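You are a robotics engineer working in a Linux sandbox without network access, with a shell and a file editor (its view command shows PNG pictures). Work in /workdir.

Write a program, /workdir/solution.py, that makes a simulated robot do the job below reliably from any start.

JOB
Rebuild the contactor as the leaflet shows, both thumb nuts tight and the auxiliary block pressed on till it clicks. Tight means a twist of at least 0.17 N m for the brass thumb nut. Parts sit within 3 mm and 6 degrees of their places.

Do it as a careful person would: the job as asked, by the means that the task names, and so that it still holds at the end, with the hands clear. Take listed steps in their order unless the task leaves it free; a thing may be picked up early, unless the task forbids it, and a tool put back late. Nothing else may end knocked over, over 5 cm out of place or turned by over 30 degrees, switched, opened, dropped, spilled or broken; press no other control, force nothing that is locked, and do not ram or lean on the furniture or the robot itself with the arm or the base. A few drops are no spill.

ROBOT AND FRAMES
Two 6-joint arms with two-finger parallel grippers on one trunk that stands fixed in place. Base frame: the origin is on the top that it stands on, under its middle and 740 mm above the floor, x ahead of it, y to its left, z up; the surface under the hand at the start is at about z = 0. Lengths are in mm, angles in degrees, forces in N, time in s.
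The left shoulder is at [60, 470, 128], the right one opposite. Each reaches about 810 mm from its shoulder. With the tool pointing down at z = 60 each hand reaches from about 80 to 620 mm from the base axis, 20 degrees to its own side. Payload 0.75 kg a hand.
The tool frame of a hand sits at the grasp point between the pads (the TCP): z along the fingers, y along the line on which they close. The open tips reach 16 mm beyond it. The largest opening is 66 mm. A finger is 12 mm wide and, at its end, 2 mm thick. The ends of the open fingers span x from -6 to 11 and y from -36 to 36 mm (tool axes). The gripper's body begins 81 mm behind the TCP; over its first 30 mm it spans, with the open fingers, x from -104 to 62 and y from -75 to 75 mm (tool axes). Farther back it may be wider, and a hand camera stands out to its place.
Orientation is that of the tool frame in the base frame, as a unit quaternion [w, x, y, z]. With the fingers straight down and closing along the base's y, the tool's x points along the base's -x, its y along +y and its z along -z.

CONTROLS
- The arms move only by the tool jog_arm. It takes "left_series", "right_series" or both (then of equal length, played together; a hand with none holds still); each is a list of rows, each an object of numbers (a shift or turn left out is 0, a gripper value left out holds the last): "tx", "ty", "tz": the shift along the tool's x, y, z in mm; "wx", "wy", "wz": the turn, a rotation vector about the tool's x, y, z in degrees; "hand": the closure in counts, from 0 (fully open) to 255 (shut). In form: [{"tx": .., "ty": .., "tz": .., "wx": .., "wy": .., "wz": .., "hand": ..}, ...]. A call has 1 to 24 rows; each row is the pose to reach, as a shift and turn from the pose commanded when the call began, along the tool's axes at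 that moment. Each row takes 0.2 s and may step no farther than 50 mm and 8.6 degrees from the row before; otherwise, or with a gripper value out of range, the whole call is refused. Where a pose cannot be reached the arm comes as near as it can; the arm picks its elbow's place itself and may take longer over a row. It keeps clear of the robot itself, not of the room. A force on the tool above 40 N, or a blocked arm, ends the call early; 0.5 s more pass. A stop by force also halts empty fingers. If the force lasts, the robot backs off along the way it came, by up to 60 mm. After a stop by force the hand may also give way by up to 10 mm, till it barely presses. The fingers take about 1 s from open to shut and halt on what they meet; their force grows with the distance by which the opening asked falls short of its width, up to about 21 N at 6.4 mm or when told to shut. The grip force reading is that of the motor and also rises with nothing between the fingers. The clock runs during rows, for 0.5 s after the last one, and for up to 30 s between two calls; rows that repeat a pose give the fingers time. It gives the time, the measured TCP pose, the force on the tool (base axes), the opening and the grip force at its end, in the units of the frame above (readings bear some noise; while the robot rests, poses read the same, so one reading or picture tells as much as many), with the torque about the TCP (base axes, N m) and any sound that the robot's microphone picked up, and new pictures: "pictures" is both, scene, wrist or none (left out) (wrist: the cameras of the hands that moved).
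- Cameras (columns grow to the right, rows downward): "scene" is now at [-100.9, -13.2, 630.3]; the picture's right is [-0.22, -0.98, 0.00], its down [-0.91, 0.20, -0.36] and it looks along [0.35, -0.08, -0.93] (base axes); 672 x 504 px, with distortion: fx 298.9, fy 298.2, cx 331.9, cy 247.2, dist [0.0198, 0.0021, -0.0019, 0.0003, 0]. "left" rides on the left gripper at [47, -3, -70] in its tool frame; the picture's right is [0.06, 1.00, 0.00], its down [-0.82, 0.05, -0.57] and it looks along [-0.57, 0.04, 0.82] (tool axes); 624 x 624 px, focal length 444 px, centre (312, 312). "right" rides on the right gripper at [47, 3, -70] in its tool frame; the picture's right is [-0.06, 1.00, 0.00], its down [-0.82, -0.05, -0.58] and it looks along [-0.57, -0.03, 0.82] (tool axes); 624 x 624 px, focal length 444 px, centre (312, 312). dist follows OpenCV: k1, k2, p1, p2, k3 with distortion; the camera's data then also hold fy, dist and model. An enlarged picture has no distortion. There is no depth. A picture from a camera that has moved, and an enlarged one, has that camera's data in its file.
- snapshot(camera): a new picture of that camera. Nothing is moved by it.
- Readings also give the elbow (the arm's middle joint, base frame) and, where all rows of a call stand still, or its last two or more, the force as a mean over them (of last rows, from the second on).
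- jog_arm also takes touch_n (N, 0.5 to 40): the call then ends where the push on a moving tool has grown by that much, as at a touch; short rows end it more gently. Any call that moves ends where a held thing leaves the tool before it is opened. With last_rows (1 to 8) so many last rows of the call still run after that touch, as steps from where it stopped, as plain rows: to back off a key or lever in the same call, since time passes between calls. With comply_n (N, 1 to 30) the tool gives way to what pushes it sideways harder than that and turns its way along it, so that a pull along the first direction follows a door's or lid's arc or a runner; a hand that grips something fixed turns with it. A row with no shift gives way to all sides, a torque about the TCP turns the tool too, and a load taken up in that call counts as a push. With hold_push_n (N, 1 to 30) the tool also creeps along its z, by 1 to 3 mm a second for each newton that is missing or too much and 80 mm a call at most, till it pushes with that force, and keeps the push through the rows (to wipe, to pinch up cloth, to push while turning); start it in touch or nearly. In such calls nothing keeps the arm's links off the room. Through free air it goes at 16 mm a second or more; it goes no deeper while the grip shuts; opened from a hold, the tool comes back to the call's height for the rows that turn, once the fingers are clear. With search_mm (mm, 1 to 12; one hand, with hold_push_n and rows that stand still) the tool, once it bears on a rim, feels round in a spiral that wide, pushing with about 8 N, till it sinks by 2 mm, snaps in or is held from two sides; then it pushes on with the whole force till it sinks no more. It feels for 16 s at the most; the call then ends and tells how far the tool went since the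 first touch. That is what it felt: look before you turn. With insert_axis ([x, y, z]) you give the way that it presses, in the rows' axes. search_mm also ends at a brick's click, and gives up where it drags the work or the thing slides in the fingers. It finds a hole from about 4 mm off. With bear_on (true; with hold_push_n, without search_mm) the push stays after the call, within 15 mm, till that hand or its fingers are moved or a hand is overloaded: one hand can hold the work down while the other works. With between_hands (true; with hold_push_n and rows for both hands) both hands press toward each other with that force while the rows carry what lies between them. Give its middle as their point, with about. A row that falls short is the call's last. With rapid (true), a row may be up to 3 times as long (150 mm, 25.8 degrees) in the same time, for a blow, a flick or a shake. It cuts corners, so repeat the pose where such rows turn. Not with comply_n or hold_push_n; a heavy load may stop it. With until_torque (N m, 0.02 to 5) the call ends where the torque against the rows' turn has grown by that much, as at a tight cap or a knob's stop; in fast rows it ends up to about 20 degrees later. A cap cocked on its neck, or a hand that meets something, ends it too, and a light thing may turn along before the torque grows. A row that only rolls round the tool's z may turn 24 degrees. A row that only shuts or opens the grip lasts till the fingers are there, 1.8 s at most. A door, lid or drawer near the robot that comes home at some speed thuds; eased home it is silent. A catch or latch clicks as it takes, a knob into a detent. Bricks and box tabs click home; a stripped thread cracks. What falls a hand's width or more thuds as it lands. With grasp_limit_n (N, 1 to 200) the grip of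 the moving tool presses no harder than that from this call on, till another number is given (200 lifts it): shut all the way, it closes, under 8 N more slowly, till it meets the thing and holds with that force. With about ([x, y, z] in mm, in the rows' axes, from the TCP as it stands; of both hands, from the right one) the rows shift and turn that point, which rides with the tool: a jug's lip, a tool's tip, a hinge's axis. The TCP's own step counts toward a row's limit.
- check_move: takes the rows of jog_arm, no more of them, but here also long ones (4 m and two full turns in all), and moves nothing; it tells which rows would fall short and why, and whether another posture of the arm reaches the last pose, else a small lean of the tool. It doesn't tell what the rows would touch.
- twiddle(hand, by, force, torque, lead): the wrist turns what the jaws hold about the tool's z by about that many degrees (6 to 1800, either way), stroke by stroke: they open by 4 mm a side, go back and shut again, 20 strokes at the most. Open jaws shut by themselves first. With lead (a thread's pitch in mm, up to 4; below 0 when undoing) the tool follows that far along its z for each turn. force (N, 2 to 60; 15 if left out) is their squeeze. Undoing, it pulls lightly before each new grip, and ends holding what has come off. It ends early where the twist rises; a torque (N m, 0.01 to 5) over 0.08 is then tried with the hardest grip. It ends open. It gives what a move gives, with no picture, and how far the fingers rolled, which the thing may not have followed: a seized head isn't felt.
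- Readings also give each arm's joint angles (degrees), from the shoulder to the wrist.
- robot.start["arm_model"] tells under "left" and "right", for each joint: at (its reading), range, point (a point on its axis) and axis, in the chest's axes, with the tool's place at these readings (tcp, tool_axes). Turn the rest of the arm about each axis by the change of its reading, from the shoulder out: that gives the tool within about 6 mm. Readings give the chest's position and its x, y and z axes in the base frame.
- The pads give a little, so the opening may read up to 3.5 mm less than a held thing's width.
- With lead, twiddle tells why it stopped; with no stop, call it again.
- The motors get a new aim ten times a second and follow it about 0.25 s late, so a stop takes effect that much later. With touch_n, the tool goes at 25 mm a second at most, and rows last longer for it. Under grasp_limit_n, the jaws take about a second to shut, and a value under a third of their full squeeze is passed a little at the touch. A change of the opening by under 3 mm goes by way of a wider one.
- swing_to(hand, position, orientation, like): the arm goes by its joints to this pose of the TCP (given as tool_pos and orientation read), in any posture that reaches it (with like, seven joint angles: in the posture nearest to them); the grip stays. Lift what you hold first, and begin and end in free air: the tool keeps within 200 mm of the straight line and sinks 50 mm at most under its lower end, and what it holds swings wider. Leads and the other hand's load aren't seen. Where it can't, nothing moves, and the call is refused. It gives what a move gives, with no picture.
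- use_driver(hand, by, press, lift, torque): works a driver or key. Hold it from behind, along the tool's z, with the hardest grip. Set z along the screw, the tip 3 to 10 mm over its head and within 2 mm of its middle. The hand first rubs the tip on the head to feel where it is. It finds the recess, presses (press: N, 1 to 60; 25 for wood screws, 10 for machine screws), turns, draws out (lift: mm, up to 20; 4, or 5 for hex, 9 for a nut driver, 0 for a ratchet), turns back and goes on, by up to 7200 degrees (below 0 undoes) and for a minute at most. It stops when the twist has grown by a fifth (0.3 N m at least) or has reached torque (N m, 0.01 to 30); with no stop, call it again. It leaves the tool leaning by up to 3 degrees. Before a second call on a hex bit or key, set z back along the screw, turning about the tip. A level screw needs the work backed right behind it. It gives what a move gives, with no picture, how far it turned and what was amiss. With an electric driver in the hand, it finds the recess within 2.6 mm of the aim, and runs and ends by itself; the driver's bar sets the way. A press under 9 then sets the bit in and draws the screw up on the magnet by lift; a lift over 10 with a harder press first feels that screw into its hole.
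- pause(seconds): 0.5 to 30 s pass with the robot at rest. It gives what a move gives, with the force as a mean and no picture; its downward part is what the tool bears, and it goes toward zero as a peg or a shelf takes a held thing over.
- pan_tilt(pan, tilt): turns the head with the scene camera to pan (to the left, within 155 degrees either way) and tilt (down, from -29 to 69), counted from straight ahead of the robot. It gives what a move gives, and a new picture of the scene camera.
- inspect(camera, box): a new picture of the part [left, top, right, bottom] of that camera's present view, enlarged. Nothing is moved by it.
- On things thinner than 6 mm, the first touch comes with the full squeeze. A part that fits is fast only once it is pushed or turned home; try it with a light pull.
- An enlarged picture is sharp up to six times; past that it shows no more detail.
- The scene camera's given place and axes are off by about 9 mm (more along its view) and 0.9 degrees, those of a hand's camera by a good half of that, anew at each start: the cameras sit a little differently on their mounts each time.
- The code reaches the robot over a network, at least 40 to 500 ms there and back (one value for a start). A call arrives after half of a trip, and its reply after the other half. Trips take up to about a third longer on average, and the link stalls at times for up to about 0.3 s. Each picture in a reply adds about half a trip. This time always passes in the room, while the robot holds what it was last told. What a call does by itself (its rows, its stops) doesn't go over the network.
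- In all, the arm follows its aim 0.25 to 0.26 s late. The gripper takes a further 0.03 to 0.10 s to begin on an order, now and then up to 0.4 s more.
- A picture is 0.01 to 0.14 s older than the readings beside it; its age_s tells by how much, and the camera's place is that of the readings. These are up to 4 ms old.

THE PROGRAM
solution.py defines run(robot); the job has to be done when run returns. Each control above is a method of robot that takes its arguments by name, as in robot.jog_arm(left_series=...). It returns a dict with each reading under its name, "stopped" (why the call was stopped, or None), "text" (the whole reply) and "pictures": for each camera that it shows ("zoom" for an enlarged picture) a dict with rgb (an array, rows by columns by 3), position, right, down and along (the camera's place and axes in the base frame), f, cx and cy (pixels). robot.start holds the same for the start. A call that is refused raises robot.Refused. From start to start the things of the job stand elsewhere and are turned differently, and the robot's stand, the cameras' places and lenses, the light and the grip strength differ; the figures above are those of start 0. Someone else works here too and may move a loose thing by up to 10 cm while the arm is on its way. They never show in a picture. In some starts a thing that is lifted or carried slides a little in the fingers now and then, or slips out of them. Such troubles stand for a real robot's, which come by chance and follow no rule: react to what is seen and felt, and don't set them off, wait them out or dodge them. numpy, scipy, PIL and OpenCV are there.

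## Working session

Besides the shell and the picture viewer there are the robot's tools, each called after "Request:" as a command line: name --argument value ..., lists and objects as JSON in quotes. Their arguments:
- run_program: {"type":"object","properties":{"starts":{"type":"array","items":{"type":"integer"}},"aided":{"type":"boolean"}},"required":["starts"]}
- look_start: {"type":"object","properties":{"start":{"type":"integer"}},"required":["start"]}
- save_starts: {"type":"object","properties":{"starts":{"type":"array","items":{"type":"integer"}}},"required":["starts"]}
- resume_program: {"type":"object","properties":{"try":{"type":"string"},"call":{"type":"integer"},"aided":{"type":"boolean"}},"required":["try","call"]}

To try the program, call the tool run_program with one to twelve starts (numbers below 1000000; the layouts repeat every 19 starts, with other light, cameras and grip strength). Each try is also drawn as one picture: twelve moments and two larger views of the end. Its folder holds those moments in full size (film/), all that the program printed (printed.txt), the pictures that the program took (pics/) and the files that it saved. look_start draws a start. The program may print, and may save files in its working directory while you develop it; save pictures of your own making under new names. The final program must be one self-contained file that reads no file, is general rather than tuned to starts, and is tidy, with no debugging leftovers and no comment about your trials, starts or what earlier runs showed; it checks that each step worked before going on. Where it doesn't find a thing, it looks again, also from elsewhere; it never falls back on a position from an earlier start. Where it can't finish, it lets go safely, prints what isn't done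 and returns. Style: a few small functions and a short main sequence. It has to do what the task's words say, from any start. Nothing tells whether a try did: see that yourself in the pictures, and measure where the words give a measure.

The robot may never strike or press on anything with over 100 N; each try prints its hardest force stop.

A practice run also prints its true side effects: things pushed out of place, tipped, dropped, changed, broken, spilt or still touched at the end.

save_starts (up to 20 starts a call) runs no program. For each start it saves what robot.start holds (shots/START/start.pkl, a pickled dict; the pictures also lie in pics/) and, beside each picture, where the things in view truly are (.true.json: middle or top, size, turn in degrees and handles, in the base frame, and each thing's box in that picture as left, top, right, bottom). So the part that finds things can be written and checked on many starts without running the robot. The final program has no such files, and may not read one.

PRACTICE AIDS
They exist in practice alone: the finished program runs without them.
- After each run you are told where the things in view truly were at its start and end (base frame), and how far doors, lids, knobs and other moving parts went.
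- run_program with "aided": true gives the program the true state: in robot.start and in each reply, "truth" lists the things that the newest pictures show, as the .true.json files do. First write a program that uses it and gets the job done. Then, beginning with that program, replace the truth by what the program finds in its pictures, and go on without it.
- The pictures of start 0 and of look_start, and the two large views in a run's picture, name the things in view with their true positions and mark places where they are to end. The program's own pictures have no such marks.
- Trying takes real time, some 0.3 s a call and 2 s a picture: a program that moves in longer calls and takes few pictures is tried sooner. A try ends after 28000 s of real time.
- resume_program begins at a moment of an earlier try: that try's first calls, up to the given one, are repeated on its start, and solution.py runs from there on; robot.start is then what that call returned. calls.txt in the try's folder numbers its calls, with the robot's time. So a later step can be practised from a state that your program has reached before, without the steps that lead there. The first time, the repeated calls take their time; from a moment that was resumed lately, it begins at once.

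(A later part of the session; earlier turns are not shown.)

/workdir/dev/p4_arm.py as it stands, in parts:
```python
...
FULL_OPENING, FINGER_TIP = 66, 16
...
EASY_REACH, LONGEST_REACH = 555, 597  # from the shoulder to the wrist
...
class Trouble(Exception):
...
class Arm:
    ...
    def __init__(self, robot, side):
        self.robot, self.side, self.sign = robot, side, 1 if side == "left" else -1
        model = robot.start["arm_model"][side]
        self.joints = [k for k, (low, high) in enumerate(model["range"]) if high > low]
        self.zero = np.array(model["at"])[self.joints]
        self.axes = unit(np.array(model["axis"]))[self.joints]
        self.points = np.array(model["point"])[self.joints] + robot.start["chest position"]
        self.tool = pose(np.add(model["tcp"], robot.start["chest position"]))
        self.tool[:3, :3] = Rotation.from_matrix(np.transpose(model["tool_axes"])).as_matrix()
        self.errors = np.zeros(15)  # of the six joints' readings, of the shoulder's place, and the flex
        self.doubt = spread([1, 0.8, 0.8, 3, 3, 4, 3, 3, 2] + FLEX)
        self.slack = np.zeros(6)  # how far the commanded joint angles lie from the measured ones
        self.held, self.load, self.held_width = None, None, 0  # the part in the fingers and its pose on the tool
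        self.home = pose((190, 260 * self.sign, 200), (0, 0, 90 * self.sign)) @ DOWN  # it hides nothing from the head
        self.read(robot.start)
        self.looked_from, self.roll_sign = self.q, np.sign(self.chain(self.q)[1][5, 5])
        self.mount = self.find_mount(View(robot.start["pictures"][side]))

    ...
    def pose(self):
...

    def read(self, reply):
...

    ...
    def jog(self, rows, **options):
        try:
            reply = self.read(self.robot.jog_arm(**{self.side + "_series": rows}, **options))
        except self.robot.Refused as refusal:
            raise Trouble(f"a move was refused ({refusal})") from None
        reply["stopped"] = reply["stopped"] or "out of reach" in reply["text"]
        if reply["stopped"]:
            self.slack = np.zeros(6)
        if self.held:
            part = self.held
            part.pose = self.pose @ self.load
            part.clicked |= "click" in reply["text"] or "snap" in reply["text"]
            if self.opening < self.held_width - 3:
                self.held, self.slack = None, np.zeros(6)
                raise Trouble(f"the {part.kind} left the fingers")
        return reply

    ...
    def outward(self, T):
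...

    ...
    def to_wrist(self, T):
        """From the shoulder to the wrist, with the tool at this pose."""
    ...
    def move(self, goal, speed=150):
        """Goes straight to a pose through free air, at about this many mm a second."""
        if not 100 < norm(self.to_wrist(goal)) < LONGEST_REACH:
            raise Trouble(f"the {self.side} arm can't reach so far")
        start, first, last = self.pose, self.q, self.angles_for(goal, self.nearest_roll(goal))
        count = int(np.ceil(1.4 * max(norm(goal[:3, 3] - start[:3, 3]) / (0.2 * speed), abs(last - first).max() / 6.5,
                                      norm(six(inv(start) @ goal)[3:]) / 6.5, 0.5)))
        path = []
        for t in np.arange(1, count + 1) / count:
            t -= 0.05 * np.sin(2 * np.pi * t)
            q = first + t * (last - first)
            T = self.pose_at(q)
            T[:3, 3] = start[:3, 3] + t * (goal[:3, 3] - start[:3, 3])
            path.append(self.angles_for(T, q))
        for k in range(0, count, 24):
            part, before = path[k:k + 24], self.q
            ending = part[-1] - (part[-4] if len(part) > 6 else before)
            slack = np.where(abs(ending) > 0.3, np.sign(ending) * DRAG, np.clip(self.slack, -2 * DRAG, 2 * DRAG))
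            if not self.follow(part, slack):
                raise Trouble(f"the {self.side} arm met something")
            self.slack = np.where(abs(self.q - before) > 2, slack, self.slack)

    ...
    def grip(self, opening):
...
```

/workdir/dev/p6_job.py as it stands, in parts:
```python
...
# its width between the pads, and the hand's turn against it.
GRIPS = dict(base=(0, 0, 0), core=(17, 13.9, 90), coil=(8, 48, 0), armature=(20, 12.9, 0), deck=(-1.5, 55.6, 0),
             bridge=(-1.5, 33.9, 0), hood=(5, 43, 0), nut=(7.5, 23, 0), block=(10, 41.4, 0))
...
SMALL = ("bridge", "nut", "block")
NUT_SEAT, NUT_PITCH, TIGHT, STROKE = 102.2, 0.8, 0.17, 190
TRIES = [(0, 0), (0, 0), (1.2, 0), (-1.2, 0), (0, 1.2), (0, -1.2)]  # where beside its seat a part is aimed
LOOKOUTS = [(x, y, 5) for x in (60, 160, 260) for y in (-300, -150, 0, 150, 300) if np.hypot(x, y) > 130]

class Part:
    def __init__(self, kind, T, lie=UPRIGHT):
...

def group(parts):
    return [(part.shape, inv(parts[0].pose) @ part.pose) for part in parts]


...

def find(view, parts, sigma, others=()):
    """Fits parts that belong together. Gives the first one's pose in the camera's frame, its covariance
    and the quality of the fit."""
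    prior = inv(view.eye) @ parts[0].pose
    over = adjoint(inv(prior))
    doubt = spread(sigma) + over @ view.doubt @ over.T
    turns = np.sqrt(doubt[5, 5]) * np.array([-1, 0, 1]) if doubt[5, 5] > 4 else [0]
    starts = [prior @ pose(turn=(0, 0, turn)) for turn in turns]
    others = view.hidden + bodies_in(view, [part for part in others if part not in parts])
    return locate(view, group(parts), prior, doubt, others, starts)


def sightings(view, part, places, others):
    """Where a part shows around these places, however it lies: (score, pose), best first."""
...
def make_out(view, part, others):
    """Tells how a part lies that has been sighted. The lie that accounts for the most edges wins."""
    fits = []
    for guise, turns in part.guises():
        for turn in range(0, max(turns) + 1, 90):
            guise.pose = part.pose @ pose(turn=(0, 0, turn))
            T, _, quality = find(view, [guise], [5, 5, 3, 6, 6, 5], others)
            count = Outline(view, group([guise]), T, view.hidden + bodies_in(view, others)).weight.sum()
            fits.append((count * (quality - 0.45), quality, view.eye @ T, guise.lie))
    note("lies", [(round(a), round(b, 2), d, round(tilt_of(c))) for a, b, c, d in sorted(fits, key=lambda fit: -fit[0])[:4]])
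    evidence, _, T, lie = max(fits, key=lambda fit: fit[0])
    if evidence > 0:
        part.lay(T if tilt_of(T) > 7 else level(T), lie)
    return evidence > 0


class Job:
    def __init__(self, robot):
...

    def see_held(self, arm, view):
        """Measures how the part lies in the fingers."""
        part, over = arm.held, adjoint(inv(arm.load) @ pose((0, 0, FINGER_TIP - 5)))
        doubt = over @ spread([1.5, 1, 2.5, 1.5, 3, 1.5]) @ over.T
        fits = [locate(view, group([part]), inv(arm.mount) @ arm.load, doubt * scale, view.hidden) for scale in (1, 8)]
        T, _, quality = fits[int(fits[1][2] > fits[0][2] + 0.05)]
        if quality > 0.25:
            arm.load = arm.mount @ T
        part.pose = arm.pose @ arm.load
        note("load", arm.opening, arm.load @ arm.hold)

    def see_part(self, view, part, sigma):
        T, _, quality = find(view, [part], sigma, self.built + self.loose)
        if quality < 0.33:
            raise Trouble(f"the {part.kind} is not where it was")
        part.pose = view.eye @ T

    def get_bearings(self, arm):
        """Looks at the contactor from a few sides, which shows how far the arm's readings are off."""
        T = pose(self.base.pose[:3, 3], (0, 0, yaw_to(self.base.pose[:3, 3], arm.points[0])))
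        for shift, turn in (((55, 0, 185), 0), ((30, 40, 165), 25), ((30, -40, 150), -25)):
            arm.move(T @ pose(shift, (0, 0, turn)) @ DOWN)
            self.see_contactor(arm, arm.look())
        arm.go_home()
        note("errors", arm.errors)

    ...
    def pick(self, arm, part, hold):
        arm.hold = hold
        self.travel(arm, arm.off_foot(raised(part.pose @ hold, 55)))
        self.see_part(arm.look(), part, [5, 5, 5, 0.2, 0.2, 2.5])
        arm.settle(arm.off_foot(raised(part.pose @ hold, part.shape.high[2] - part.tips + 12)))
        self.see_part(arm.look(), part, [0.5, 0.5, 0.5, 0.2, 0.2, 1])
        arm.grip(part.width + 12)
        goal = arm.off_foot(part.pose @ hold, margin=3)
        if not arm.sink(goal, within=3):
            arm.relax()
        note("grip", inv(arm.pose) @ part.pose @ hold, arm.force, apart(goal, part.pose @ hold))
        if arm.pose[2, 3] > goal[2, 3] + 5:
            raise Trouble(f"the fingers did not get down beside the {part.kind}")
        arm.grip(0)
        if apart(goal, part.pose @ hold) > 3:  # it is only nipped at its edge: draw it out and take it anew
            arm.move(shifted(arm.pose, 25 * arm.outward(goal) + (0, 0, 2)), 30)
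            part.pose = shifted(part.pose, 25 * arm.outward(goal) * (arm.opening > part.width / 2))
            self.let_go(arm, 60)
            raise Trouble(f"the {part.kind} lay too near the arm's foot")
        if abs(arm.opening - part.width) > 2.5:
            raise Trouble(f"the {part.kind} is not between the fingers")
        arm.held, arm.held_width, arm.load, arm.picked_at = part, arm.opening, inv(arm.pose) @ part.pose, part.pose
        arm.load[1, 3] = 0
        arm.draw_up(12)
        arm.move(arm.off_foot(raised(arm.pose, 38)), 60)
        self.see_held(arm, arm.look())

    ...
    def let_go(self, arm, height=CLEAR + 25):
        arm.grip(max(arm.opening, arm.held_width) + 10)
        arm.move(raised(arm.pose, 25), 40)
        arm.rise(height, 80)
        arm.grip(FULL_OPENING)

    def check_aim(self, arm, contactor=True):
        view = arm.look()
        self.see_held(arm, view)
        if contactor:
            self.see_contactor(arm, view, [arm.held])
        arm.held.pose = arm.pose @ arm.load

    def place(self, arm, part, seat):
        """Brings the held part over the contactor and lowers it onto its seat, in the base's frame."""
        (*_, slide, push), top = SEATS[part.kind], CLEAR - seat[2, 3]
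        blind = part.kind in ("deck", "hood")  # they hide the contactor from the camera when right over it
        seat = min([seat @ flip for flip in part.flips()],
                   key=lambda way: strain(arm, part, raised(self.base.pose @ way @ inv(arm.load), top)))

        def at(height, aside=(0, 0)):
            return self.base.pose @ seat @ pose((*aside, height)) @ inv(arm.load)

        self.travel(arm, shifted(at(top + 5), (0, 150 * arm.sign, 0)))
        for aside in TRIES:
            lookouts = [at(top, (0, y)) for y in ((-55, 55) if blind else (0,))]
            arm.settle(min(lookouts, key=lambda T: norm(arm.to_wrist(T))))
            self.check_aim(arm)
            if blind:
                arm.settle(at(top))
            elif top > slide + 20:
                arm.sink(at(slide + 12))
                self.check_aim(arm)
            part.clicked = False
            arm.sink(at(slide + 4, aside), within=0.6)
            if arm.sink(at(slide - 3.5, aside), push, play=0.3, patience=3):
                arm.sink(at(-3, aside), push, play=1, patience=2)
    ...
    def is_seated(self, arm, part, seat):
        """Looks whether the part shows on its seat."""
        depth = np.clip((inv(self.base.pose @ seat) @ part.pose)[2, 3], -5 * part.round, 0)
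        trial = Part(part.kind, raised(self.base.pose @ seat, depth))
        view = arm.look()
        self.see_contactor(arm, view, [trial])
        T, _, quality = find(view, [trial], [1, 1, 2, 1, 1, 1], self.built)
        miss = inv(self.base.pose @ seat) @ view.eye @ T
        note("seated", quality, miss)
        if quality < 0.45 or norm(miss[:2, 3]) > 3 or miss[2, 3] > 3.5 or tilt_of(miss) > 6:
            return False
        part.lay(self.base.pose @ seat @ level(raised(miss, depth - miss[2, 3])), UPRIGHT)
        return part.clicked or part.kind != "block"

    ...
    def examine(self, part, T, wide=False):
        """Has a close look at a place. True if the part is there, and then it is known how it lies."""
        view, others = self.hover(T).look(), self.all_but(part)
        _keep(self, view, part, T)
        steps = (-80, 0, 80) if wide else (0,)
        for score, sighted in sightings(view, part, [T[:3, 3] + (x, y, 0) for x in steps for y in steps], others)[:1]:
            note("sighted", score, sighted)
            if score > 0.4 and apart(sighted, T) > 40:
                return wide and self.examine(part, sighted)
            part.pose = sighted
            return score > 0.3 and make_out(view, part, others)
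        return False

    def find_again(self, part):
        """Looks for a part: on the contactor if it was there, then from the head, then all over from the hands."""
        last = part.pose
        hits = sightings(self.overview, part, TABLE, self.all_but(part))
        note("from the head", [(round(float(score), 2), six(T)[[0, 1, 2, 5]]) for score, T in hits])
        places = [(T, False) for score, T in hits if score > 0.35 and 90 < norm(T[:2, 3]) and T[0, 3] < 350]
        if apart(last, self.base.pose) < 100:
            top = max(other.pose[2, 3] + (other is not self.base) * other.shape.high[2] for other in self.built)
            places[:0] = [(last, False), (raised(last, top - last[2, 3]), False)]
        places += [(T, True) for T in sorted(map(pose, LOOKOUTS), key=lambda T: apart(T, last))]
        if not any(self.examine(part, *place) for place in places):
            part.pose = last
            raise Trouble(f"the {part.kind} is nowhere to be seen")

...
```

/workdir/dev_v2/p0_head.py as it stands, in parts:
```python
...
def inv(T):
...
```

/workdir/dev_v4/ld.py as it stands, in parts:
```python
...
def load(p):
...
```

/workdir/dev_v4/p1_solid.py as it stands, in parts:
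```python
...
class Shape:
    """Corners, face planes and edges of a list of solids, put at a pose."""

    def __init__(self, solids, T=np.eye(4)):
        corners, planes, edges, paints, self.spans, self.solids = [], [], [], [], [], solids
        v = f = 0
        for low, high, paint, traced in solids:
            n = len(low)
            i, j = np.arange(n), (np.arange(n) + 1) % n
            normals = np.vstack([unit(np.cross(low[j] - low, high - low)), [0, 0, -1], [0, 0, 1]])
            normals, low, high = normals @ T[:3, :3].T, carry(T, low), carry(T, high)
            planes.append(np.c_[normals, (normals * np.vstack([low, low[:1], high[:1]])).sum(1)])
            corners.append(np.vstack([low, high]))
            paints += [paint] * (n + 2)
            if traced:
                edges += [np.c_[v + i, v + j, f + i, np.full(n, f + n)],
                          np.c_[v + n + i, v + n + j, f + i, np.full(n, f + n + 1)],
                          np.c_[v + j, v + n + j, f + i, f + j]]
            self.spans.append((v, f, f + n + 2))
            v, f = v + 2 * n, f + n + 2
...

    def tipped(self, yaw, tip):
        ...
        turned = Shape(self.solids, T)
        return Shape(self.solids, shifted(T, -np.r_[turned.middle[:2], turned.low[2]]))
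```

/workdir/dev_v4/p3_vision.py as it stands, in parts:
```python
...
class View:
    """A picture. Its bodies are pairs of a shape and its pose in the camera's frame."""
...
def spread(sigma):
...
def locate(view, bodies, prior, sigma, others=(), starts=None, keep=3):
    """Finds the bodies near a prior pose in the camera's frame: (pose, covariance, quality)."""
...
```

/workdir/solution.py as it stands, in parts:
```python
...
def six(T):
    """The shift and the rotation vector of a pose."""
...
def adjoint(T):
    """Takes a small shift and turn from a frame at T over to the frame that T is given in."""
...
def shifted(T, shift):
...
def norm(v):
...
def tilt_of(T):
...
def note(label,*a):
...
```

```bash
cd /workdir && cp -r dev dev_v5 && python3 - <<'E'
import re
def sub(f,a,b,n=1):
    s=open(f).read(); assert s.count(a)>=1,(f,a); open(f,'w').write(s.replace(a,b) if n==0 else s.replace(a,b,n))
f='dev/p1_solid.py'
sub(f,'''    def __init__(self, solids, T=np.eye(4)):''','''    def __init__(self, solids, T=np.eye(4), trace_all=False):''')
sub(f,'''            if traced:
''','''            if traced or trace_all:
''')
sub(f,'''-np.r_[turned.middle[:2], turned.low[2]]))''','''-np.r_[turned.middle[:2], turned.low[2]]), trace_all=True)''')
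f='dev/p3_vision.py'
s=open(f).read().rstrip('\n')+'''


def track(view, bodies, prior, sigma, others, jumps, starts=None):
    """Like locate, but it also tries some jumps, along the bodies' own axes, and takes those that fit clearly better."""
    best = locate(view, bodies, prior, sigma, others, starts)
    for _ in range(3 if jumps else 0):
        trial = locate(view, bodies, prior, sigma, others, [best[0] @ jump for jump in jumps], keep=8)
        if trial[2] < best[2] + 0.07:
            break
        best = trial
    return best
'''
open(f,'w').write(s)
f='dev/p4_arm.py'
sub(f,'''        self.held, self.load, self.held_width = None, None, 0  # the part in the fingers and its pose on the tool
''','''        self.shut, self.held, self.load = False, None, None  # the part in the fingers and its pose on the tool
''')
sub(f,'''        reply["stopped"] = reply["stopped"] or "out of reach" in reply["text"]
''','''        reply["stopped"] = reply["stopped"] or "out of reach" in reply["text"]
        self.shut = rows[0].get("hand", 255 * self.shut) == 255
''')
sub(f,'''        if not 100 < norm(self.to_wrist(goal)) < LONGEST_REACH:
            raise Trouble(f"the {self.side} arm can't reach so far")
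''','''        stretch = norm(self.to_wrist(goal))
        if not 100 < stretch < LONGEST_REACH + 30:
            raise Trouble(f"the {self.side} arm can't reach so far")
        goal = shifted(goal, 1.1 * min(LONGEST_REACH - stretch, 0) * self.outward(goal))
''')
f='dev/p6_job.py'
sub(f,'armature=(20, 12.9, 0)','armature=(18.5, 12.9, 0)')
sub(f,'''def find(view, parts, sigma, others=()):
''','''def find(view, parts, sigma, others=(), jumps=()):
''')
sub(f,'''    return locate(view, group(parts), prior, doubt, others, starts)''','''    return track(view, group(parts), prior, doubt, others, jumps, starts)''')
sub(f,'''TRIES = [''','''DEPTHS = [pose((0, 0, z)) for z in (-8, -4, 4, 8)]  # jumps for a fit whose height is in doubt
PERCHES = [pose((0, 0, z), (0, turn, 0)) for z in (0, 4, 8) for turn in (-5, 0, 5)]  # and for a part stuck over its seat
TRIES = [''')
sub(f,'''find(view, [guise], [5, 5, 3, 6, 6, 5], others)''','''find(view, [guise], [5, 5, 4, 6, 6, 5], others, DEPTHS)''')
a=open(f).read()
i=a.index('    def see_held'); j=a.index('    def get_bearings')
a=a[:i]+'''    def see_held(self, arm, view):
        """Measures how the part lies in the fingers, between which it may slide and swing."""
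        part, pads = arm.held, inv(arm.load) @ pose((0, 0, FINGER_TIP - 5))
        doubt = adjoint(pads) @ spread([1.5, 1, 2.5, 1.5, 3, 1.5]) @ adjoint(pads).T
        jumps = [pads @ pose((0, 0, z), (0, turn, 0)) @ inv(pads) for z in (-1.5, 1.5, 4) for turn in (-12, -6, -2, 2, 6, 12)]
        T, _, quality = track(view, group([part]), inv(arm.mount) @ arm.load, doubt, view.hidden, jumps)
        if quality > 0.25:
            arm.load = arm.mount @ T
        part.pose = arm.pose @ arm.load
        note("load", arm.opening, arm.load @ arm.hold)

    def see_part(self, view, part, sigma, jumps=()):
        T, _, quality = find(view, [part], sigma, self.built + self.loose, jumps)
        if quality < 0.33:
            raise Trouble(f"the {part.kind} is not where it was")
        part.pose = view.eye @ T

'''+a[j:]
open(f,'w').write(a)
sub(f,'''        arm.hold = hold
        self.travel''','''        self.travel''')
sub(f,'''part, [5, 5, 5, 0.2, 0.2, 2.5])''','''part, [5, 5, 5, 0.2, 0.2, 2.5], DEPTHS)''')
sub(f,'''        arm.held, arm.held_width, arm.load, arm.picked_at = part, arm.opening, inv(arm.pose) @ part.pose, part.pose
''','''        arm.held, arm.hold, arm.held_width, arm.picked_at = part, hold, arm.opening, part.pose
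        arm.load = inv(arm.pose) @ part.pose
''')
sub(f,'''        arm.grip(max(arm.opening, arm.held_width) + 10)
''','''        if arm.shut:
            arm.grip(arm.opening + 10)
''')
sub(f,'''        arm.held.pose = arm.pose @ arm.load

''','''        arm.held.pose = arm.pose @ arm.load

    def take_aim(self, arm):
        """Checks the aim, and that the part is still held well enough to be put in."""
        self.check_aim(arm)
        slip = six(inv(pose((0, 0, FINGER_TIP))) @ arm.load @ arm.hold @ pose((0, 0, FINGER_TIP)))
        if abs(slip[0]) > 5 or slip[2] > 5.5 or abs(slip[4]) > 9:
            raise Trouble(f"the {arm.held.kind} has slid in the fingers")

''')
sub(f,'''            self.check_aim(arm)
            if blind:''','''            self.take_aim(arm)
            if blind:''')
sub(f,'''                self.check_aim(arm)
            part.clicked''','''                self.take_aim(arm)
            part.clicked''')
sub(f,'''[1, 1, 2, 1, 1, 1], self.built)''','''[1.5, 1.5, 2, 1.5, 1.5, 1.5], self.built, PERCHES)''')
sub(f,'''        if quality < 0.45 or norm(miss[:2, 3]) > 3 or miss[2, 3] > 3.5 or tilt_of(miss) > 6:
''','''        rise, tilt = (3, 6) if part.kind in SMALL else (2, 3.5)
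        if quality < 0.45 or norm(miss[:2, 3]) > 3 or miss[2, 3] > rise or tilt_of(miss) > tilt:
''')
sub(f,'''                return wide and self.examine(part, sighted)''','''                return wide and within_reach(sighted) and self.examine(part, sighted)''')
sub(f,'''score > 0.35 and 90 < norm(T[:2, 3]) and T[0, 3] < 350]''','''score > 0.35 and within_reach(T)]''')
sub(f,'''def group(parts):''','''def within_reach(T):
    """Whether a hand can go over a place and keep clear of the head's mast and the leaflet."""
    return norm(T[:2, 3]) > 90 and T[0, 3] < 310


def group(parts):''')
sub(f,'for x in (60, 160, 260) for y','for x in (60, 150, 240) for y')
E
cat > dev/t_ex.py <<'E'
import sys,glob
sys.argv=sys.argv[1:]
sys.path.insert(0,'/workdir')
import solution as S
from solution import *
import pickle,time
S._SAVE=False; _note=S.note
S.note=lambda l,*a: _note(l,*a) if l in('lies','sighted') else None
for f in sys.argv:
    d=pickle.load(open(f,'rb'))
    e=d['eye']; view=View(dict(rgb=d['rgb'],f=d['f'],cx=d['centre'][0]+.5,cy=d['centre'][1]+.5,position=e[:3,3],right=e[:3,0],down=e[:3,1],along=e[:3,2]))
    view.eye,view.doubt,view.hidden=e,d['doubt'],[(Shape(s),a) for s,a in d['hidden']]
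    others=[Part(k,T,l) for k,T,l in d['others']]; part=Part(d['kind'],d['T'])
    print(f,d['kind'],six(d['T']),[(t['centre'],t['yaw'],t['tilt'],t['foot_top_z']) for t in d['truth']])
    t0=time.time()
    for score,s in sightings(view,part,[d['T'][:3,3]],others)[:1]:
        S.note('sighted',score,s); part.pose=s
        print('   ',make_out(view,part,others),part.lie,six(part.pose),'%.1fs'%(time.time()-t0))
E
./build.sh && python3 dev/t_ex.py runs/031_start0/ex_*.pkl runs/031_start3/ex_*.pkl runs/031_start18/ex_*.pkl 2>&1 | sed -E 's/ +/ /g' | cut -c1-220
```

```text
runs/031_start0/ex_0239.pkl nut [ 36.65 -231.4 7.9 0. 0. -0.53] [([7.0, -338.0, 18.0], -92.0, 0, [10.0, 25.0]), ([38.0, -231.0, 18.0], -107.0, 180, [10.0, 25.0])]
 0 sighted 0.71 [ 41.03 -233.59 7.9 0. 0. -2.37]
 0 lies [(33, 0.98, (0, 180), 1), (25, 0.83, (0, 0), 1), (1, 0.47, (0, -90), 3), (-1, 0.43, (0, -90), 12)]
 True (0, 180) [ 41. -233.3 7.48 0. 0. -6.26] 2.3s
runs/031_start0/ex_0298.pkl nut [ 55.68 -238.05 8.72 -0. -0. -179.23] [([6.0, -337.0, 18.0], -91.0, 0, [10.0, 25.0]), ([46.0, -233.0, 22.0], -89.0, 90, [8.0, 36.0])]
 0 sighted 0.5 [ 49.01 -240.45 8.22 -0. -0. -178.66]
 0 lies [(12, 0.69, (0, -90), 2), (7, 0.59, (0, -90), 5), (0, 0.46, (0, -90), 4), (-5, 0.37, (0, 180), 1)]
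 True (0, -90) [ 49.6 -236.44 10.37 -0. -0. -179.42] 2.1s
runs/031_start0/ex_0331.pkl nut [ 48.99 -236.26 18.08 -0. -0. -179.52] [([6.0, -337.0, 18.0], -91.0, 0, [10.0, 25.0]), ([45.0, -232.0, 18.0], -78.0, 0, [10.0, 25.0])]
 0 sighted 0.93 [ 47.89 -234.25 8.69 0. 0. -0.15]
 0 lies [(30, 0.92, (0, 0), 1), (22, 0.79, (0, 180), 1), (1, 0.47, (0, -90), 2), (1, 0.47, (0, -90), 4)]
 True (0, 0) [ 47.87 -234.35 8.63 0. 0. -4.74] 1.6s
runs/031_start0/ex_0365.pkl nut [ 51.98 -234.12 5.56 0. 0. -1.31] [([6.0, -337.0, 18.0], -91.0, 0, [10.0, 25.0]), ([53.0, -233.0, 18.0], -110.0, 0, [10.0, 25.0])]
 0 sighted 0.9 [ 55.64 -235.68 8.39 0. 0. 1.69]
 0 lies [(32, 0.92, (0, 0), 2), (23, 0.78, (0, 180), 2), (-1, 0.43, (0, -90), 3), (-1, 0.43, (0, -90), 1)]
 True (0, 0) [ 55.61 -235.95 8.62 0. 0. -6.03] 1.9s
runs/031_start0/ex_0453.pkl block [ 37. -264.59 9.29 0. 0. 95.02] [([39.0, -265.0, 26.0], 95.0, 180, [10.0, 42.0])]
 0 sighted 0.79 [ 42.16 -268.23 10.78 0. 0. 94.62]
 0 lies [(52, 0.79, (0, 180), 1), (16, 0.62, (0, 180), 6), (4, 0.48, (90, -90), 5), (-2, 0.44, (0, -90), 7)]
 True (0, 180) [ 42.32 -268.23 10.8 0. 0. 94.52] 6.9s
runs/031_start0/ex_0516.pkl block [ 60.61 -235.84 11.28 -0. -0. -177.98] [([49.0, -239.0, 26.0], 8.0, 90, [10.0, 42.0])]
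 0 sighted 0.62 [ 52.11 -242.19 10.28 -0. -0. -173.37]
 0 lies [(32, 0.66, (0, -90), 4), (10, 0.52, (0, -90), 6), (3, 0.47, (90, -90), 3), (0, 0.45, (90, -90), 2)]
 True (0, -90) [ 52.26 -242.41 8.59 -0. -0. -172.73] 7.0s
runs/031_start0/ex_0548.pkl block [ 51.32 -241.74 11.63 -0. -0. -172.31] [([37.0, -240.0, 26.0], 9.0, 0, [10.0, 42.0])]
 0 sighted 0.74 [ 40.93 -243. 10.63 0. 0. 8.75]
 0 lies [(71, 0.74, (0, 0), 1), (23, 0.63, (0, 180), 1), (5, 0.48, (0, 180), 1), (-5, 0.41, (90, -90), 1)]
 True (0, 0) [ 40.98 -243.01 10.65 0. 0. 8.72] 7.7s
runs/031_start0/ex_0585.pkl block [ 55.22 -241.03 7.69 0. 0. 96.7 ] [([56.0, -241.0, 26.0], 97.0, 0, [10.0, 42.0])]
 0 sighted 0.83 [ 59.39 -243.93 10.56 0. 0. 96.38]
 0 lies [(103, 0.83, (0, 0), 0), (41, 0.71, (0, 180), 1), (18, 0.59, (0, 180), 1), (-3, 0.42, (90, -90), 5)]
 True (0, 0) [ 59.41 -243.93 10.56 0. 0. 96.37] 8.1s
runs/031_start3/ex_0064.pkl core [ 39.37 229.5 3.02 0. 0. 5.77] [([37.0, 230.0, 19.0], -84.0, 90, [10.0, 28.0])]
 0 sighted 0.84 [ 40.65 229.42 9.01 0. 0. 5.74]
 0 lies [(88, 0.83, (90, -90), 1), (13, 0.51, (90, -90), 1), (-31, 0.33, (0, 0), 5), (-37, 0.28, (90, -90), 13)]
 True (90, -90) [ 40.62 229.38 8.96 0. 0. 5.74] 5.9s
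runs/031_start3/ex_0099.pkl core [ 41.43 230.6 9.57 0. 0. 5.94] [([41.0, 231.0, 28.0], -83.0, 0, [10.0, 46.0])]
 0 sighted 0.81 [ 45.03 230.63 9.99 0. 0. 96.55]
 0 lies [(83, 0.81, (0, 0), 0), (-37, 0.28, (90, -90), 4), (-48, 0.26, (90, -90), 2), (-55, 0.2, (90, -90), 9)]
 True (0, 0) [ 45.03 230.63 9.99 0. 0. 96.55] 5.7s
runs/031_start3/ex_0134.pkl core [ 43.84 233.43 3.93 0. 0. 98.19] [([42.0, 235.0, 28.0], -81.0, 0, [10.0, 46.0])]
 0 sighted 0.51 [ 45.59 234.47 0.48 0. 0. 98.24]
 0 lies [(94, 0.85, (0, 0), 0), (-26, 0.34, (90, -90), 5), (-31, 0.33, (90, -90), 5), (-48, 0.26, (90, -90), 22)]
 True (0, 0) [ 45.63 234.52 9.76 0. 0. 98.29] 7.5s
runs/031_start3/ex_0164.pkl core [149.71 125.19 2.39 0. 0. 14.25] [([148.0, 134.0, 144.0], -164.0, 1, [126.0, 163.0])]
 0 sighted 0.0 [ 126.3 97.53 10.34 -0. -0. -164.22]
 0 lies [(1, 0.46, (90, -90), 4), (-3, 0.41, (90, -90), 4), (-7, 0.39, (90, -90), 7), (-8, 0.4, (90, -90), 2)]
 True (90, -90) [ 125.8 96.92 9.79 -0. -0. -165.97] 4.5s
runs/031_start3/ex_0170.pkl core [ 60. 300. 5. 0. 0. 0.] [([56.0, 310.0, 67.0], -179.0, 8, [47.0, 87.0])]
runs/031_start3/ex_0173.pkl core [ 60. 150. 5. 0. 0. 0.] [([57.0, 158.0, 67.0], -179.0, 1, [48.0, 85.0])]
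 0 sighted 0.42 [ 47.36 138.59 14.9 0. 0. 89.88]
 0 lies [(-5, 0.42, (90, -90), 5), (-17, 0.38, (90, -90), 7), (-19, 0.36, (0, 0), 3), (-21, 0.36, (90, -90), 7)]
 False (0, 0) [ 47.36 138.59 14.9 0. 0. 89.88] 6.0s
runs/031_start3/ex_0177.pkl core [160. 300. 5. 0. 0. 0.] [([151.0, 307.0, 69.0], -149.0, 1, [50.0, 87.0])]
runs/031_start3/ex_0180.pkl core [276.72 303.9 5.42 0. 0. 11.02] [([266.0, 311.0, 64.0], -127.0, 0, [46.0, 82.0])]
 0 sighted 0.32 [300.71 304.52 6.19 0. 0. 142.98]
 0 lies [(0, 0.45, (90, -90), 7), (-26, 0.27, (90, -90), 7), (-32, 0.29, (90, -90), 6), (-32, 0.24, (0, 0), 6)]
 False (0, 0) [300.71 304.52 6.19 0. 0. 142.98] 5.3s
runs/031_start3/ex_0184.pkl core [160. 150. 5. 0. 0. 0.] [([158.0, 159.0, 143.0], -162.0, 1, [125.0, 162.0])]
 0 sighted 0.4 [177.18 103.7 17.42 0. 0. 17.16]
 0 lies [(-3, 0.43, (90, -90), 5), (-3, 0.39, (0, 0), 2), (-3, 0.42, (90, -90), 3), (-6, 0.38, (90, -90), 7)]
 False (0, 0) [177.18 103.7 17.42 0. 0. 17.16] 4.3s
runs/031_start3/ex_0189.pkl core [260. 300. 5. 0. 0. 0.] [([252.0, 305.0, 65.0], -129.0, 0, [47.0, 83.0])]
 0 sighted 0.41 [266.06 282.73 14.01 0. 0. 140.43]
 0 lies [(1, 0.46, (0, 0), 5), (-1, 0.44, (90, -90), 3), (-25, 0.35, (90, -90), 9), (-28, 0.32, (90, -90), 7)]
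 True (0, 0) [ 263.07 291.91 26.07 -0. -0. -128.64] 5.7s
runs/031_start3/ex_0192.pkl core [251.84 204.49 4.02 0. 0. 114. ] [([244.0, 213.0, 66.0], -143.0, 1, [47.0, 84.0])]
 0 sighted 0.38 [254.42 186.78 5.78 0. 0. 126.71]
 0 lies [(-12, 0.38, (90, -90), 2), (-28, 0.3, (90, -90), 10), (-28, 0.31, (90, -90), 10), (-29, 0.33, (0, 0), 4)]
 False (0, 0) [254.42 186.78 5.78 0. 0. 126.71] 4.8s
runs/031_start3/ex_0195.pkl core [260. 150. 5. 0. 0. 0.] [([253.0, 161.0, 68.0], -147.0, 1, [50.0, 86.0])]
 0 sighted 0.38 [247. 100.15 10.5 0. 0. 110.06]
 0 lies [(0, 0.44, (0, 0), 3), (-6, 0.26, (90, -90), 3), (-21, 0.24, (90, -90), 3), (-30, 0.24, (0, 0), 7)]
 False (0, 0) [247. 100.15 10.5 0. 0. 110.06] 4.2s
runs/031_start3/ex_0198.pkl core [361. 149.46 9.4 0. 0. 103.06] [([356.0, 159.0, 69.0], -136.0, 0, [51.0, 87.0])]
 0 sighted 0.37 [354.4 83.86 9.05 0. 0. 2.64]
 0 lies [(-3, 0.37, (0, 0), 0), (-5, 0.38, (90, -90), 0), (-6, 0.34, (90, -90), 0), (-12, 0.29, (0, 0), 1)]
 False (0, 0) [354.4 83.86 9.05 0. 0. 2.64] 4.1s
runs/031_start3/ex_0203.pkl core [160. 0. 5. 0. 0. 0.] [([184.0, 268.0, 186.0], -179.0, 3, [167.0, 205.0])]
 0 sighted 0.37 [140.09 -11.42 -6.89 0. 0. -75.23]
 0 lies [(20, 0.88, (90, -90), 7), (17, 0.75, (90, -90), 6), (16, 0.69, (90, -90), 5), (3, 0.93, (90, -90), 6)]
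 True (90, -90) [ 132.2 0.36 -14.22 7.62 -6.91 -165.56] 4.6s
runs/031_start3/ex_0207.pkl core [260. 0. 5. 0. 0. 0.] [([184.0, 268.0, 186.0], -179.0, 3, [166.0, 205.0])]
 0 sighted 0.5 [199.43 4.98 1.55 0. 0. -75.66]
 0 lies [(16, 0.98, (90, -90), 6), (13, 0.63, (90, -90), 4), (4, 0.5, (90, -90), 8), (-9, 0.38, (0, 0), 10)]
 True (90, -90) [199.85 7.08 -12.94 0. 0. -75.76] 3.7s
runs/031_start3/ex_0212.pkl core [373.12 -36.3 19.17 0. 0. 174.72] [([184.0, 269.0, 185.0], -179.0, 3, [166.0, 205.0])]
 0 sighted 0.49 [378.34 -35.83 17.69 0. 0. 175.81]
 0 lies [(14, 0.51, (90, -90), 5), (-1, 0.44, (0, 0), 5), (-2, 0.44, (90, -90), 6), (-3, 0.44, (90, -90), 3)]
 True (90, -90) [379.92 -34.45 2.86 0. 0. 176.53] 4.9s
runs/031_start3/ex_0215.pkl core [ 60. -150. 5. 0. 0. 0.] [([183.0, 269.0, 185.0], -179.0, 3, [166.0, 205.0])]
 0 sighted 0.0 [ 46.09 -154.71 5.29 0. 0. 177.07]
 0 lies [(26, 0.7, (90, -90), 5), (9, 0.67, (90, -90), 3), (-5, 0.42, (90, -90), 4), (-18, 0.35, (90, -90), 7)]
 True (90, -90) [ 45.76 -152.15 0.95 0. 0. 175.8 ] 5.3s
runs/031_start3/ex_0218.pkl core [155.21 -77.44 4.64 0. 0. 63.27] [([183.0, 269.0, 186.0], -179.0, 3, [166.0, 205.0])]
 0 sighted 0.42 [134.91 -10.72 4.98 0. 0. -75.3 ]
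 0 lies [(5, 0.48, (90, -90), 6), (-1, 0.44, (90, -90), 7), (-2, 0.44, (90, -90), 7), (-22, 0.22, (90, -90), 3)]
 True (90, -90) [131.99 -4.42 13.93 0. 0. 14.64] 4.0s
runs/031_start3/ex_0221.pkl core [ 160. -150. 5. 0. 0. 0.] [([183.0, 269.0, 186.0], -179.0, 3, [166.0, 205.0])]
 0 sighted 0.20495161 [ 122.66 -143.35 6.92 0. 0. 86.94]
 0 lies [(-2, 0.44, (90, -90), 7), (-28, 0.3, (90, -90), 8), (-32, 0.27, (90, -90), 4), (-40, 0.16, (0, 0), 10)]
 False (0, 0) [ 122.66 -143.35 6.92 0. 0. 86.94] 4.1s
runs/031_start3/ex_0224.pkl core [103.08 -83.79 9.81 0. 0. 176.87] [([183.0, 269.0, 186.0], -179.0, 3, [166.0, 205.0])]
runs/031_start3/ex_0227.pkl core [ 260. -150. 5. 0. 0. 0.] [([183.0, 269.0, 186.0], -179.0, 3, [166.0, 205.0])]
 0 sighted 0.14011051 [ 218.71 -148.04 9.74 0. 0. 87.01]
 0 lies [(-4, 0.43, (90, -90), 4), (-20, 0.37, (90, -90), 7), (-37, 0.26, (90, -90), 3), (-38, 0.29, (90, -90), 7)]
 False (0, 0) [ 218.71 -148.04 9.74 0. 0. 87.01] 4.3s
runs/031_start3/ex_0231.pkl core [ 60. -300. 5. 0. 0. 0.] [([183.0, 269.0, 186.0], -179.0, 3, [166.0, 205.0])]
 0 sighted 0.15200274 [ 86.21 -297.64 3.89 -0. -0. -92.84]
 0 lies [(-35, 0.26, (90, -90), 7), (-39, 0.26, (90, -90), 7), (-42, 0.21, (90, -90), 8), (-49, 0.26, (0, 0), 3)]
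 False (0, 0) [ 86.21 -297.64 3.89 -0. -0. -92.84] 3.7s
runs/031_start3/ex_0235.pkl core [ 160. -300. 5. 0. 0. 0.] [([183.0, 269.0, 186.0], -179.0, 3, [166.0, 205.0])]
 0 sighted 0.0 [ 220.13 -289.69 3.29 0. 0. -3.02]
 0 lies [(2, 0.5, (90, -90), 11), (-1, 0.43, (90, -90), 6), (-2, 0.43, (90, -90), 5), (-9, 0.34, (0, 0), 9)]
 True (90, -90) [ 214.66 -277.4 -5.67 1.31 12.39 -84. ] 3.8s
runs/031_start3/ex_0256.pkl core [ 60. -150. 5. 0. 0. 0.] [([183.0, 269.0, 185.0], -179.0, 3, [166.0, 204.0])]
 0 sighted 0.0 [ 74.73 -138.81 1.21 0. 0. 86.93]
 0 lies [(21, 0.84, (90, -90), 7), (7, 0.55, (90, -90), 6), (1, 0.46, (90, -90), 5), (-3, 0.42, (90, -90), 11)]
 True (90, -90) [ 72.93 -124.35 -24.32 0. 0. 90.26] 4.2s
runs/031_start3/ex_0260.pkl core [ 60. -300. 5. 0. 0. 0.] [([183.0, 269.0, 185.0], -179.0, 3, [166.0, 204.0])]
 0 sighted 0.14178106 [ 57.28 -296.02 5.85 -0. -0. -93.15]
 0 lies [(-25, 0.32, (90, -90), 4), (-28, 0.31, (90, -90), 4), (-31, 0.32, (0, 0), 7), (-37, 0.27, (90, -90), 6)]
 False (0, 0) [ 57.28 -296.02 5.85 -0. -0. -93.15] 4.1s
runs/031_start3/ex_0263.pkl core [ 160. -150. 5. 0. 0. 0.] [([183.0, 269.0, 185.0], -179.0, 3, [166.0, 204.0])]
 0 sighted 0.0 [ 169.58 -160.27 4.07 0. 0. -6.99]
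 0 lies [(31, 0.88, (90, -90), 6), (16, 0.71, (90, -90), 6), (12, 0.66, (0, 0), 6), (-23, 0.35, (90, -90), 7)]
 True (90, -90) [ 170.91 -159.74 4.34 0. 0. -6.39] 4.4s
runs/031_start3/ex_0291.pkl core [ 60. -150. 5. 0. 0. 0.] [([183.0, 269.0, 184.0], -179.0, 3, [165.0, 203.0])]
 0 sighted 0.0 [ 85.83 -195.4 -2.8 0. 0. 89.79]
 0 lies [(16, 0.7, (90, -90), 2), (11, 0.56, (90, -90), 2), (5, 0.59, (0, 0), 4), (5, 0.53, (90, -90), 9)]
 True (90, -90) [ 82.3 -192. -0.79 0. 0. 179.97] 4.8s
runs/031_start3/ex_0294.pkl core [ 160. -150. 5. 0. 0. 0.] [([183.0, 269.0, 184.0], -179.0, 3, [165.0, 203.0])]
 0 sighted 0.2028012 [ 122.95 -142.83 5.74 0. 0. 86.92]
 0 lies [(-7, 0.41, (90, -90), 7), (-28, 0.25, (90, -90), 4), (-34, 0.27, (90, -90), 7), (-64, 0.14, (90, -90), 6)]
 False (0, 0) [ 122.95 -142.83 5.74 0. 0. 86.92] 5.5s
runs/031_start3/ex_0297.pkl core [ 92. -81.85 7.43 0. 0. 176.67] [([183.0, 269.0, 184.0], -179.0, 3, [165.0, 203.0])]
runs/031_start3/ex_0301.pkl core [ 60. -300. 5. 0. 0. 0.] [([183.0, 269.0, 184.0], -179.0, 3, [165.0, 203.0])]
 0 sighted 0.14403865 [ 56.02 -295.56 1.86 -0. -0. -93.06]
 0 lies [(-19, 0.33, (90, -90), 3), (-19, 0.34, (90, -90), 6), (-30, 0.28, (90, -90), 5), (-41, 0.23, (90, -90), 6)]
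 False (0, 0) [ 56.02 -295.56 1.86 -0. -0. -93.06] 6.1s
runs/031_start3/ex_0305.pkl core [ 160. -300. 5. 0. 0. 0.] [([183.0, 269.0, 184.0], -179.0, 3, [164.0, 203.0])]
runs/031_start3/ex_0308.pkl core [ 104.86 -230.96 5.28 0. 0. 137.45] [([183.0, 269.0, 183.0], -179.0, 3, [164.0, 203.0])]
 0 sighted 0.36 [ 90.59 -205.93 0.77 0. 0. 89.94]
 0 lies [(30, 0.73, (90, -90), 4), (21, 0.71, (90, -90), 0), (12, 0.71, (90, -90), 4), (-8, 0.37, (0, 0), 4)]
 True (90, -90) [ 83.43 -190.33 1.16 0. 0. 179.98] 6.4s
runs/031_start3/ex_0333.pkl core [ 60. -150. 5. 0. 0. 0.] [([183.0, 269.0, 183.0], -179.0, 3, [164.0, 202.0])]
 0 sighted 0.0 [ 61.99 -140.31 5.03 0. 0. 86.78]
 0 lies [(29, 0.73, (90, -90), 3), (6, 0.5, (90, -90), 1), (6, 0.56, (90, -90), 7), (1, 0.47, (90, -90), 1)]
 True (90, -90) [ 45.58 -151.62 0.41 0. 0. 176.11] 6.0s
runs/031_start3/ex_0350.pkl core [ 60. -150. 5. 0. 0. 0.] [([183.0, 269.0, 182.0], -179.0, 3, [163.0, 201.0])]
 0 sighted 0.0 [ 74.1 -141.76 5.71 0. 0. 86.98]
 0 lies [(17, 0.65, (90, -90), 2), (7, 0.57, (90, -90), 4), (-1, 0.44, (90, -90), 5), (-5, 0.4, (90, -90), 5)]
 True (90, -90) [ 81.46 -161.18 0.39 0. 0. 179.68] 4.5s
runs/031_start3/ex_0353.pkl core [ 160. -150. 5. 0. 0. 0.] [([183.0, 269.0, 182.0], -179.0, 3, [163.0, 201.0])]
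 0 sighted 0.0 [ 169.46 -160.53 4.05 0. 0. -7.04]
 0 lies [(21, 0.87, (90, -90), 1), (11, 0.71, (90, -90), 2), (-27, 0.32, (90, -90), 8), (-32, 0.3, (90, -90), 6)]
 True (90, -90) [ 169.45 -160.6 4.03 0. 0. -7.02] 4.3s
runs/031_start3/ex_0356.pkl core [ 81.73 -94.95 4.98 -0. -0. -93.09] [([183.0, 269.0, 182.0], -179.0, 3, [163.0, 201.0])]
 0 sighted 0.0 [ 60.42 -133.19 -2.17 0. 0. 86.89]
 0 lies [(28, 0.86, (90, -90), 1), (7, 0.55, (90, -90), 4), (1, 0.46, (90, -90), 5), (0, 0.45, (90, -90), 1)]
 True (90, -90) [ 60.51 -133.14 -2.17 0. 0. 86.77] 3.8s
runs/031_start3/ex_0360.pkl core [ 60. -300. 5. 0. 0. 0.] [([183.0, 269.0, 182.0], -179.0, 3, [163.0, 201.0])]
 0 sighted 0.12254998 [ 56.32 -295.52 1.84 -0. -0. -93.04]
 0 lies [(-20, 0.35, (90, -90), 6), (-25, 0.32, (90, -90), 3), (-35, 0.3, (0, 0), 8), (-42, 0.24, (90, -90), 7)]
 False (0, 0) [ 56.32 -295.52 1.84 -0. -0. -93.04] 5.5s
runs/031_start3/ex_0363.pkl core [ -24.28 -248.5 3.81 0. 0. 24.18] [([183.0, 269.0, 182.0], -179.0, 3, [163.0, 201.0])]
runs/031_start3/ex_0367.pkl core [ 160. -300. 5. 0. 0. 0.] [([183.0, 269.0, 182.0], -179.0, 3, [163.0, 201.0])]
 0 sighted 0.0 [ 217.24 -280.86 13.57 0. 0. -85.24]
 0 lies [(2, 0.48, (90, -90), 7), (-6, 0.38, (90, -90), 8), (-7, 0.36, (0, 0), 5), (-8, 0.37, (90, -90), 9)]
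 True (90, -90) [ 217.68 -279.15 5.97 -6.22 5.06 -83.42] 5.2s
runs/031_start3/ex_0370.pkl core [ 87.17 -229.4 4.99 0. 0. 179.51] [([183.0, 269.0, 182.0], -179.0, 3, [163.0, 201.0])]
 0 sighted 0.0 [ 59.43 -214.81 1.41 -0. -0. -90.31]
 0 lies [(16, 0.61, (90, -90), 6), (9, 0.58, (90, -90), 5), (6, 0.53, (90, -90), 11), (-12, 0.36, (90, -90), 5)]
 True (90, -90) [ 57.79 -220.31 -3.7 -0. -0. -90.89] 5.2s
runs/031_start3/ex_0373.pkl core [ 260. -150. 5. 0. 0. 0.] [([183.0, 269.0, 182.0], -179.0, 3, [163.0, 201.0])]
runs/031_start3/ex_0376.pkl core [206.7 -75.07 5.18 0. 0. 132.59] [([183.0, 269.0, 182.0], -179.0, 3, [163.0, 201.0])]
 0 sighted 0.48 [ 210.39 -130.09 1.91 0. 0. -3.16]
 0 lies [(18, 0.76, (90, -90), 0), (12, 0.58, (90, -90), 4), (5, 0.49, (0, 0), 2), (3, 0.49, (90, -90), 2)]
 True (90, -90) [ 214.77 -138.83 3.44 0. 0. 86.91] 5.9s
runs/031_start3/ex_0380.pkl core [160. 0. 5. 0. 0. 0.] [([183.0, 269.0, 181.0], -179.0, 3, [162.0, 201.0])]
 0 sighted 0.42 [148.3 0.88 15.7 0. 0. -75.54]
 0 lies [(4, 0.49, (90, -90), 2), (-3, 0.42, (90, -90), 3), (-3, 0.42, (90, -90), 5), (-9, 0.38, (0, 0), 7)]
 True (90, -90) [148.62 1.42 16.51 0. 0. -75.63] 5.3s
runs/031_start3/ex_0385.pkl core [ 260. -300. 5. 0. 0. 0.] [([183.0, 269.0, 181.0], -179.0, 3, [162.0, 200.0])]
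 0 sighted 0.24744926 [ 226.87 -289.64 7.87 0. 0. -2.97]
 0 lies [(29, 0.92, (90, -90), 3), (17, 0.75, (90, -90), 3), (-6, 0.41, (90, -90), 3), (-13, 0.38, (90, -90), 4)]
 True (90, -90) [ 193.66 -279.44 2.39 0. 0. -84.88] 5.5s
runs/031_start3/ex_0389.pkl core [260. 0. 5. 0. 0. 0.] [([183.0, 269.0, 181.0], -179.0, 3, [162.0, 200.0])]
 0 sighted 0.49 [199.12 6.33 -6.1 0. 0. -75.48]
 0 lies [(18, 0.92, (90, -90), 3), (8, 0.98, (90, -90), 3), (7, 0.63, (90, -90), 11), (3, 0.52, (90, -90), 11)]
 True (90, -90) [199.54 4.93 -11.93 0. 0. -76.04] 5.6s
runs/031_start3/ex_0394.pkl core [371.25 -50.95 12.31 0. 0. 85.42] [([183.0, 269.0, 181.0], -179.0, 3, [162.0, 200.0])]
 0 sighted 0.39 [381.53 -22.27 3.56 0. 0. -4.11]
 0 lies [(4, 0.47, (90, -90), 7), (-8, 0.41, (90, -90), 7), (-15, 0.38, (0, 0), 1), (-24, 0.33, (90, -90), 8)]
 True (90, -90) [383.93 -32.92 -0.42 0. 0. 175.88] 5.8s
runs/031_start3/ex_0412.pkl core [324.18 363. 2.34 0. 0. 46.56] [([312.0, 371.0, 54.0], -111.0, 0, [36.0, 72.0])]
 0 sighted 0.37 [337.28 348.88 -1.46 0. 0. 158.28]
 0 lies [(-14, 0.37, (90, -90), 6), (-18, 0.36, (0, 0), 4), (-33, 0.3, (90, -90), 8), (-41, 0.24, (90, -90), 9)]
 False (0, 0) [337.28 348.88 -1.46 0. 0. 158.28] 5.7s
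runs/031_start3/ex_0417.pkl core [260. 0. 5. 0. 0. 0.] [([188.0, 267.0, 179.0], -178.0, 2, [160.0, 198.0])]
 0 sighted 0.37 [199.63 5.28 0.01 0. 0. -75.73]
 0 lies [(18, 0.64, (90, -90), 1), (4, 0.48, (90, -90), 7), (2, 0.47, (90, -90), 8), (-14, 0.31, (90, -90), 1)]
 True (90, -90) [184.22 15.55 10.52 0. 0. 14.05] 4.9s
runs/031_start3/ex_0422.pkl core [378.46 -37.37 20.25 0. 0. 175.32] [([189.0, 266.0, 180.0], -178.0, 2, [161.0, 199.0])]
 0 sighted 0.47 [380.87 -35.95 13.11 0. 0. 175.78]
 0 lies [(7, 0.48, (90, -90), 5), (6, 0.48, (90, -90), 5), (3, 0.47, (90, -90), 6), (-22, 0.35, (0, 0), 1)]
 True (90, -90) [382.38 -35.99 11.3 0. 0. 175.74] 6.0s
runs/031_start3/ex_0446.pkl core [260. 0. 5. 0. 0. 0.] [([188.0, 266.0, 180.0], -178.0, 2, [161.0, 200.0])]
 0 sighted 0.5 [199.22 4.57 5.08 0. 0. -75.71]
 0 lies [(18, 0.67, (90, -90), 5), (9, 0.92, (90, -90), 1), (3, 0.48, (90, -90), 2), (-8, 0.38, (90, -90), 1)]
 True (90, -90) [183.44 14.53 10.57 0. 0. 14.81] 4.2s
runs/031_start3/ex_0450.pkl core [208.6 110.48 6.54 0. 0. 85.49] [([209.0, 118.0, 137.0], -157.0, 1, [118.0, 156.0])]
 0 sighted 0.44 [171.19 112.68 -0.53 0. 0. 104.41]
 0 lies [(46, 0.99, (90, -90), 3), (3, 0.48, (90, -90), 19), (0, 0.45, (90, -90), 1), (-2, 0.42, (0, 0), 2)]
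 True (90, -90) [174.47 101.93 -9.76 0. 0. -75.36] 3.7s
runs/031_start18/ex_0063.pkl deck [ 26.22 -249.12 13.63 0. 0. 85.29] [([29.0, -250.0, 16.0], -94.0, 0, [10.0, 22.0])]
 0 sighted 0.7 [ 31.12 -252.96 9.68 0. 0. 85.12]
 0 lies [(159, 0.71, (0, 0), 1), (-193, 0.17, (0, 0), 9)]
 True (0, 0) [ 31.12 -252.95 9.67 0. 0. 85.11] 3.6s
runs/031_start18/ex_0163.pkl hood [ 114.29 -244.85 7.67 0. 0. 84.44] [([115.0, -242.0, 25.0], -95.0, 0, [10.0, 39.0])]
 0 sighted 0.87 [ 116.15 -244.03 9.57 0. 0. 84.3 ]
 0 lies [(99, 0.86, (0, 0), 0), (-111, 0.16, (0, 0), 6)]
 True (0, 0) [ 116.11 -244.02 9.57 0. 0. 84.31] 3.4s
```

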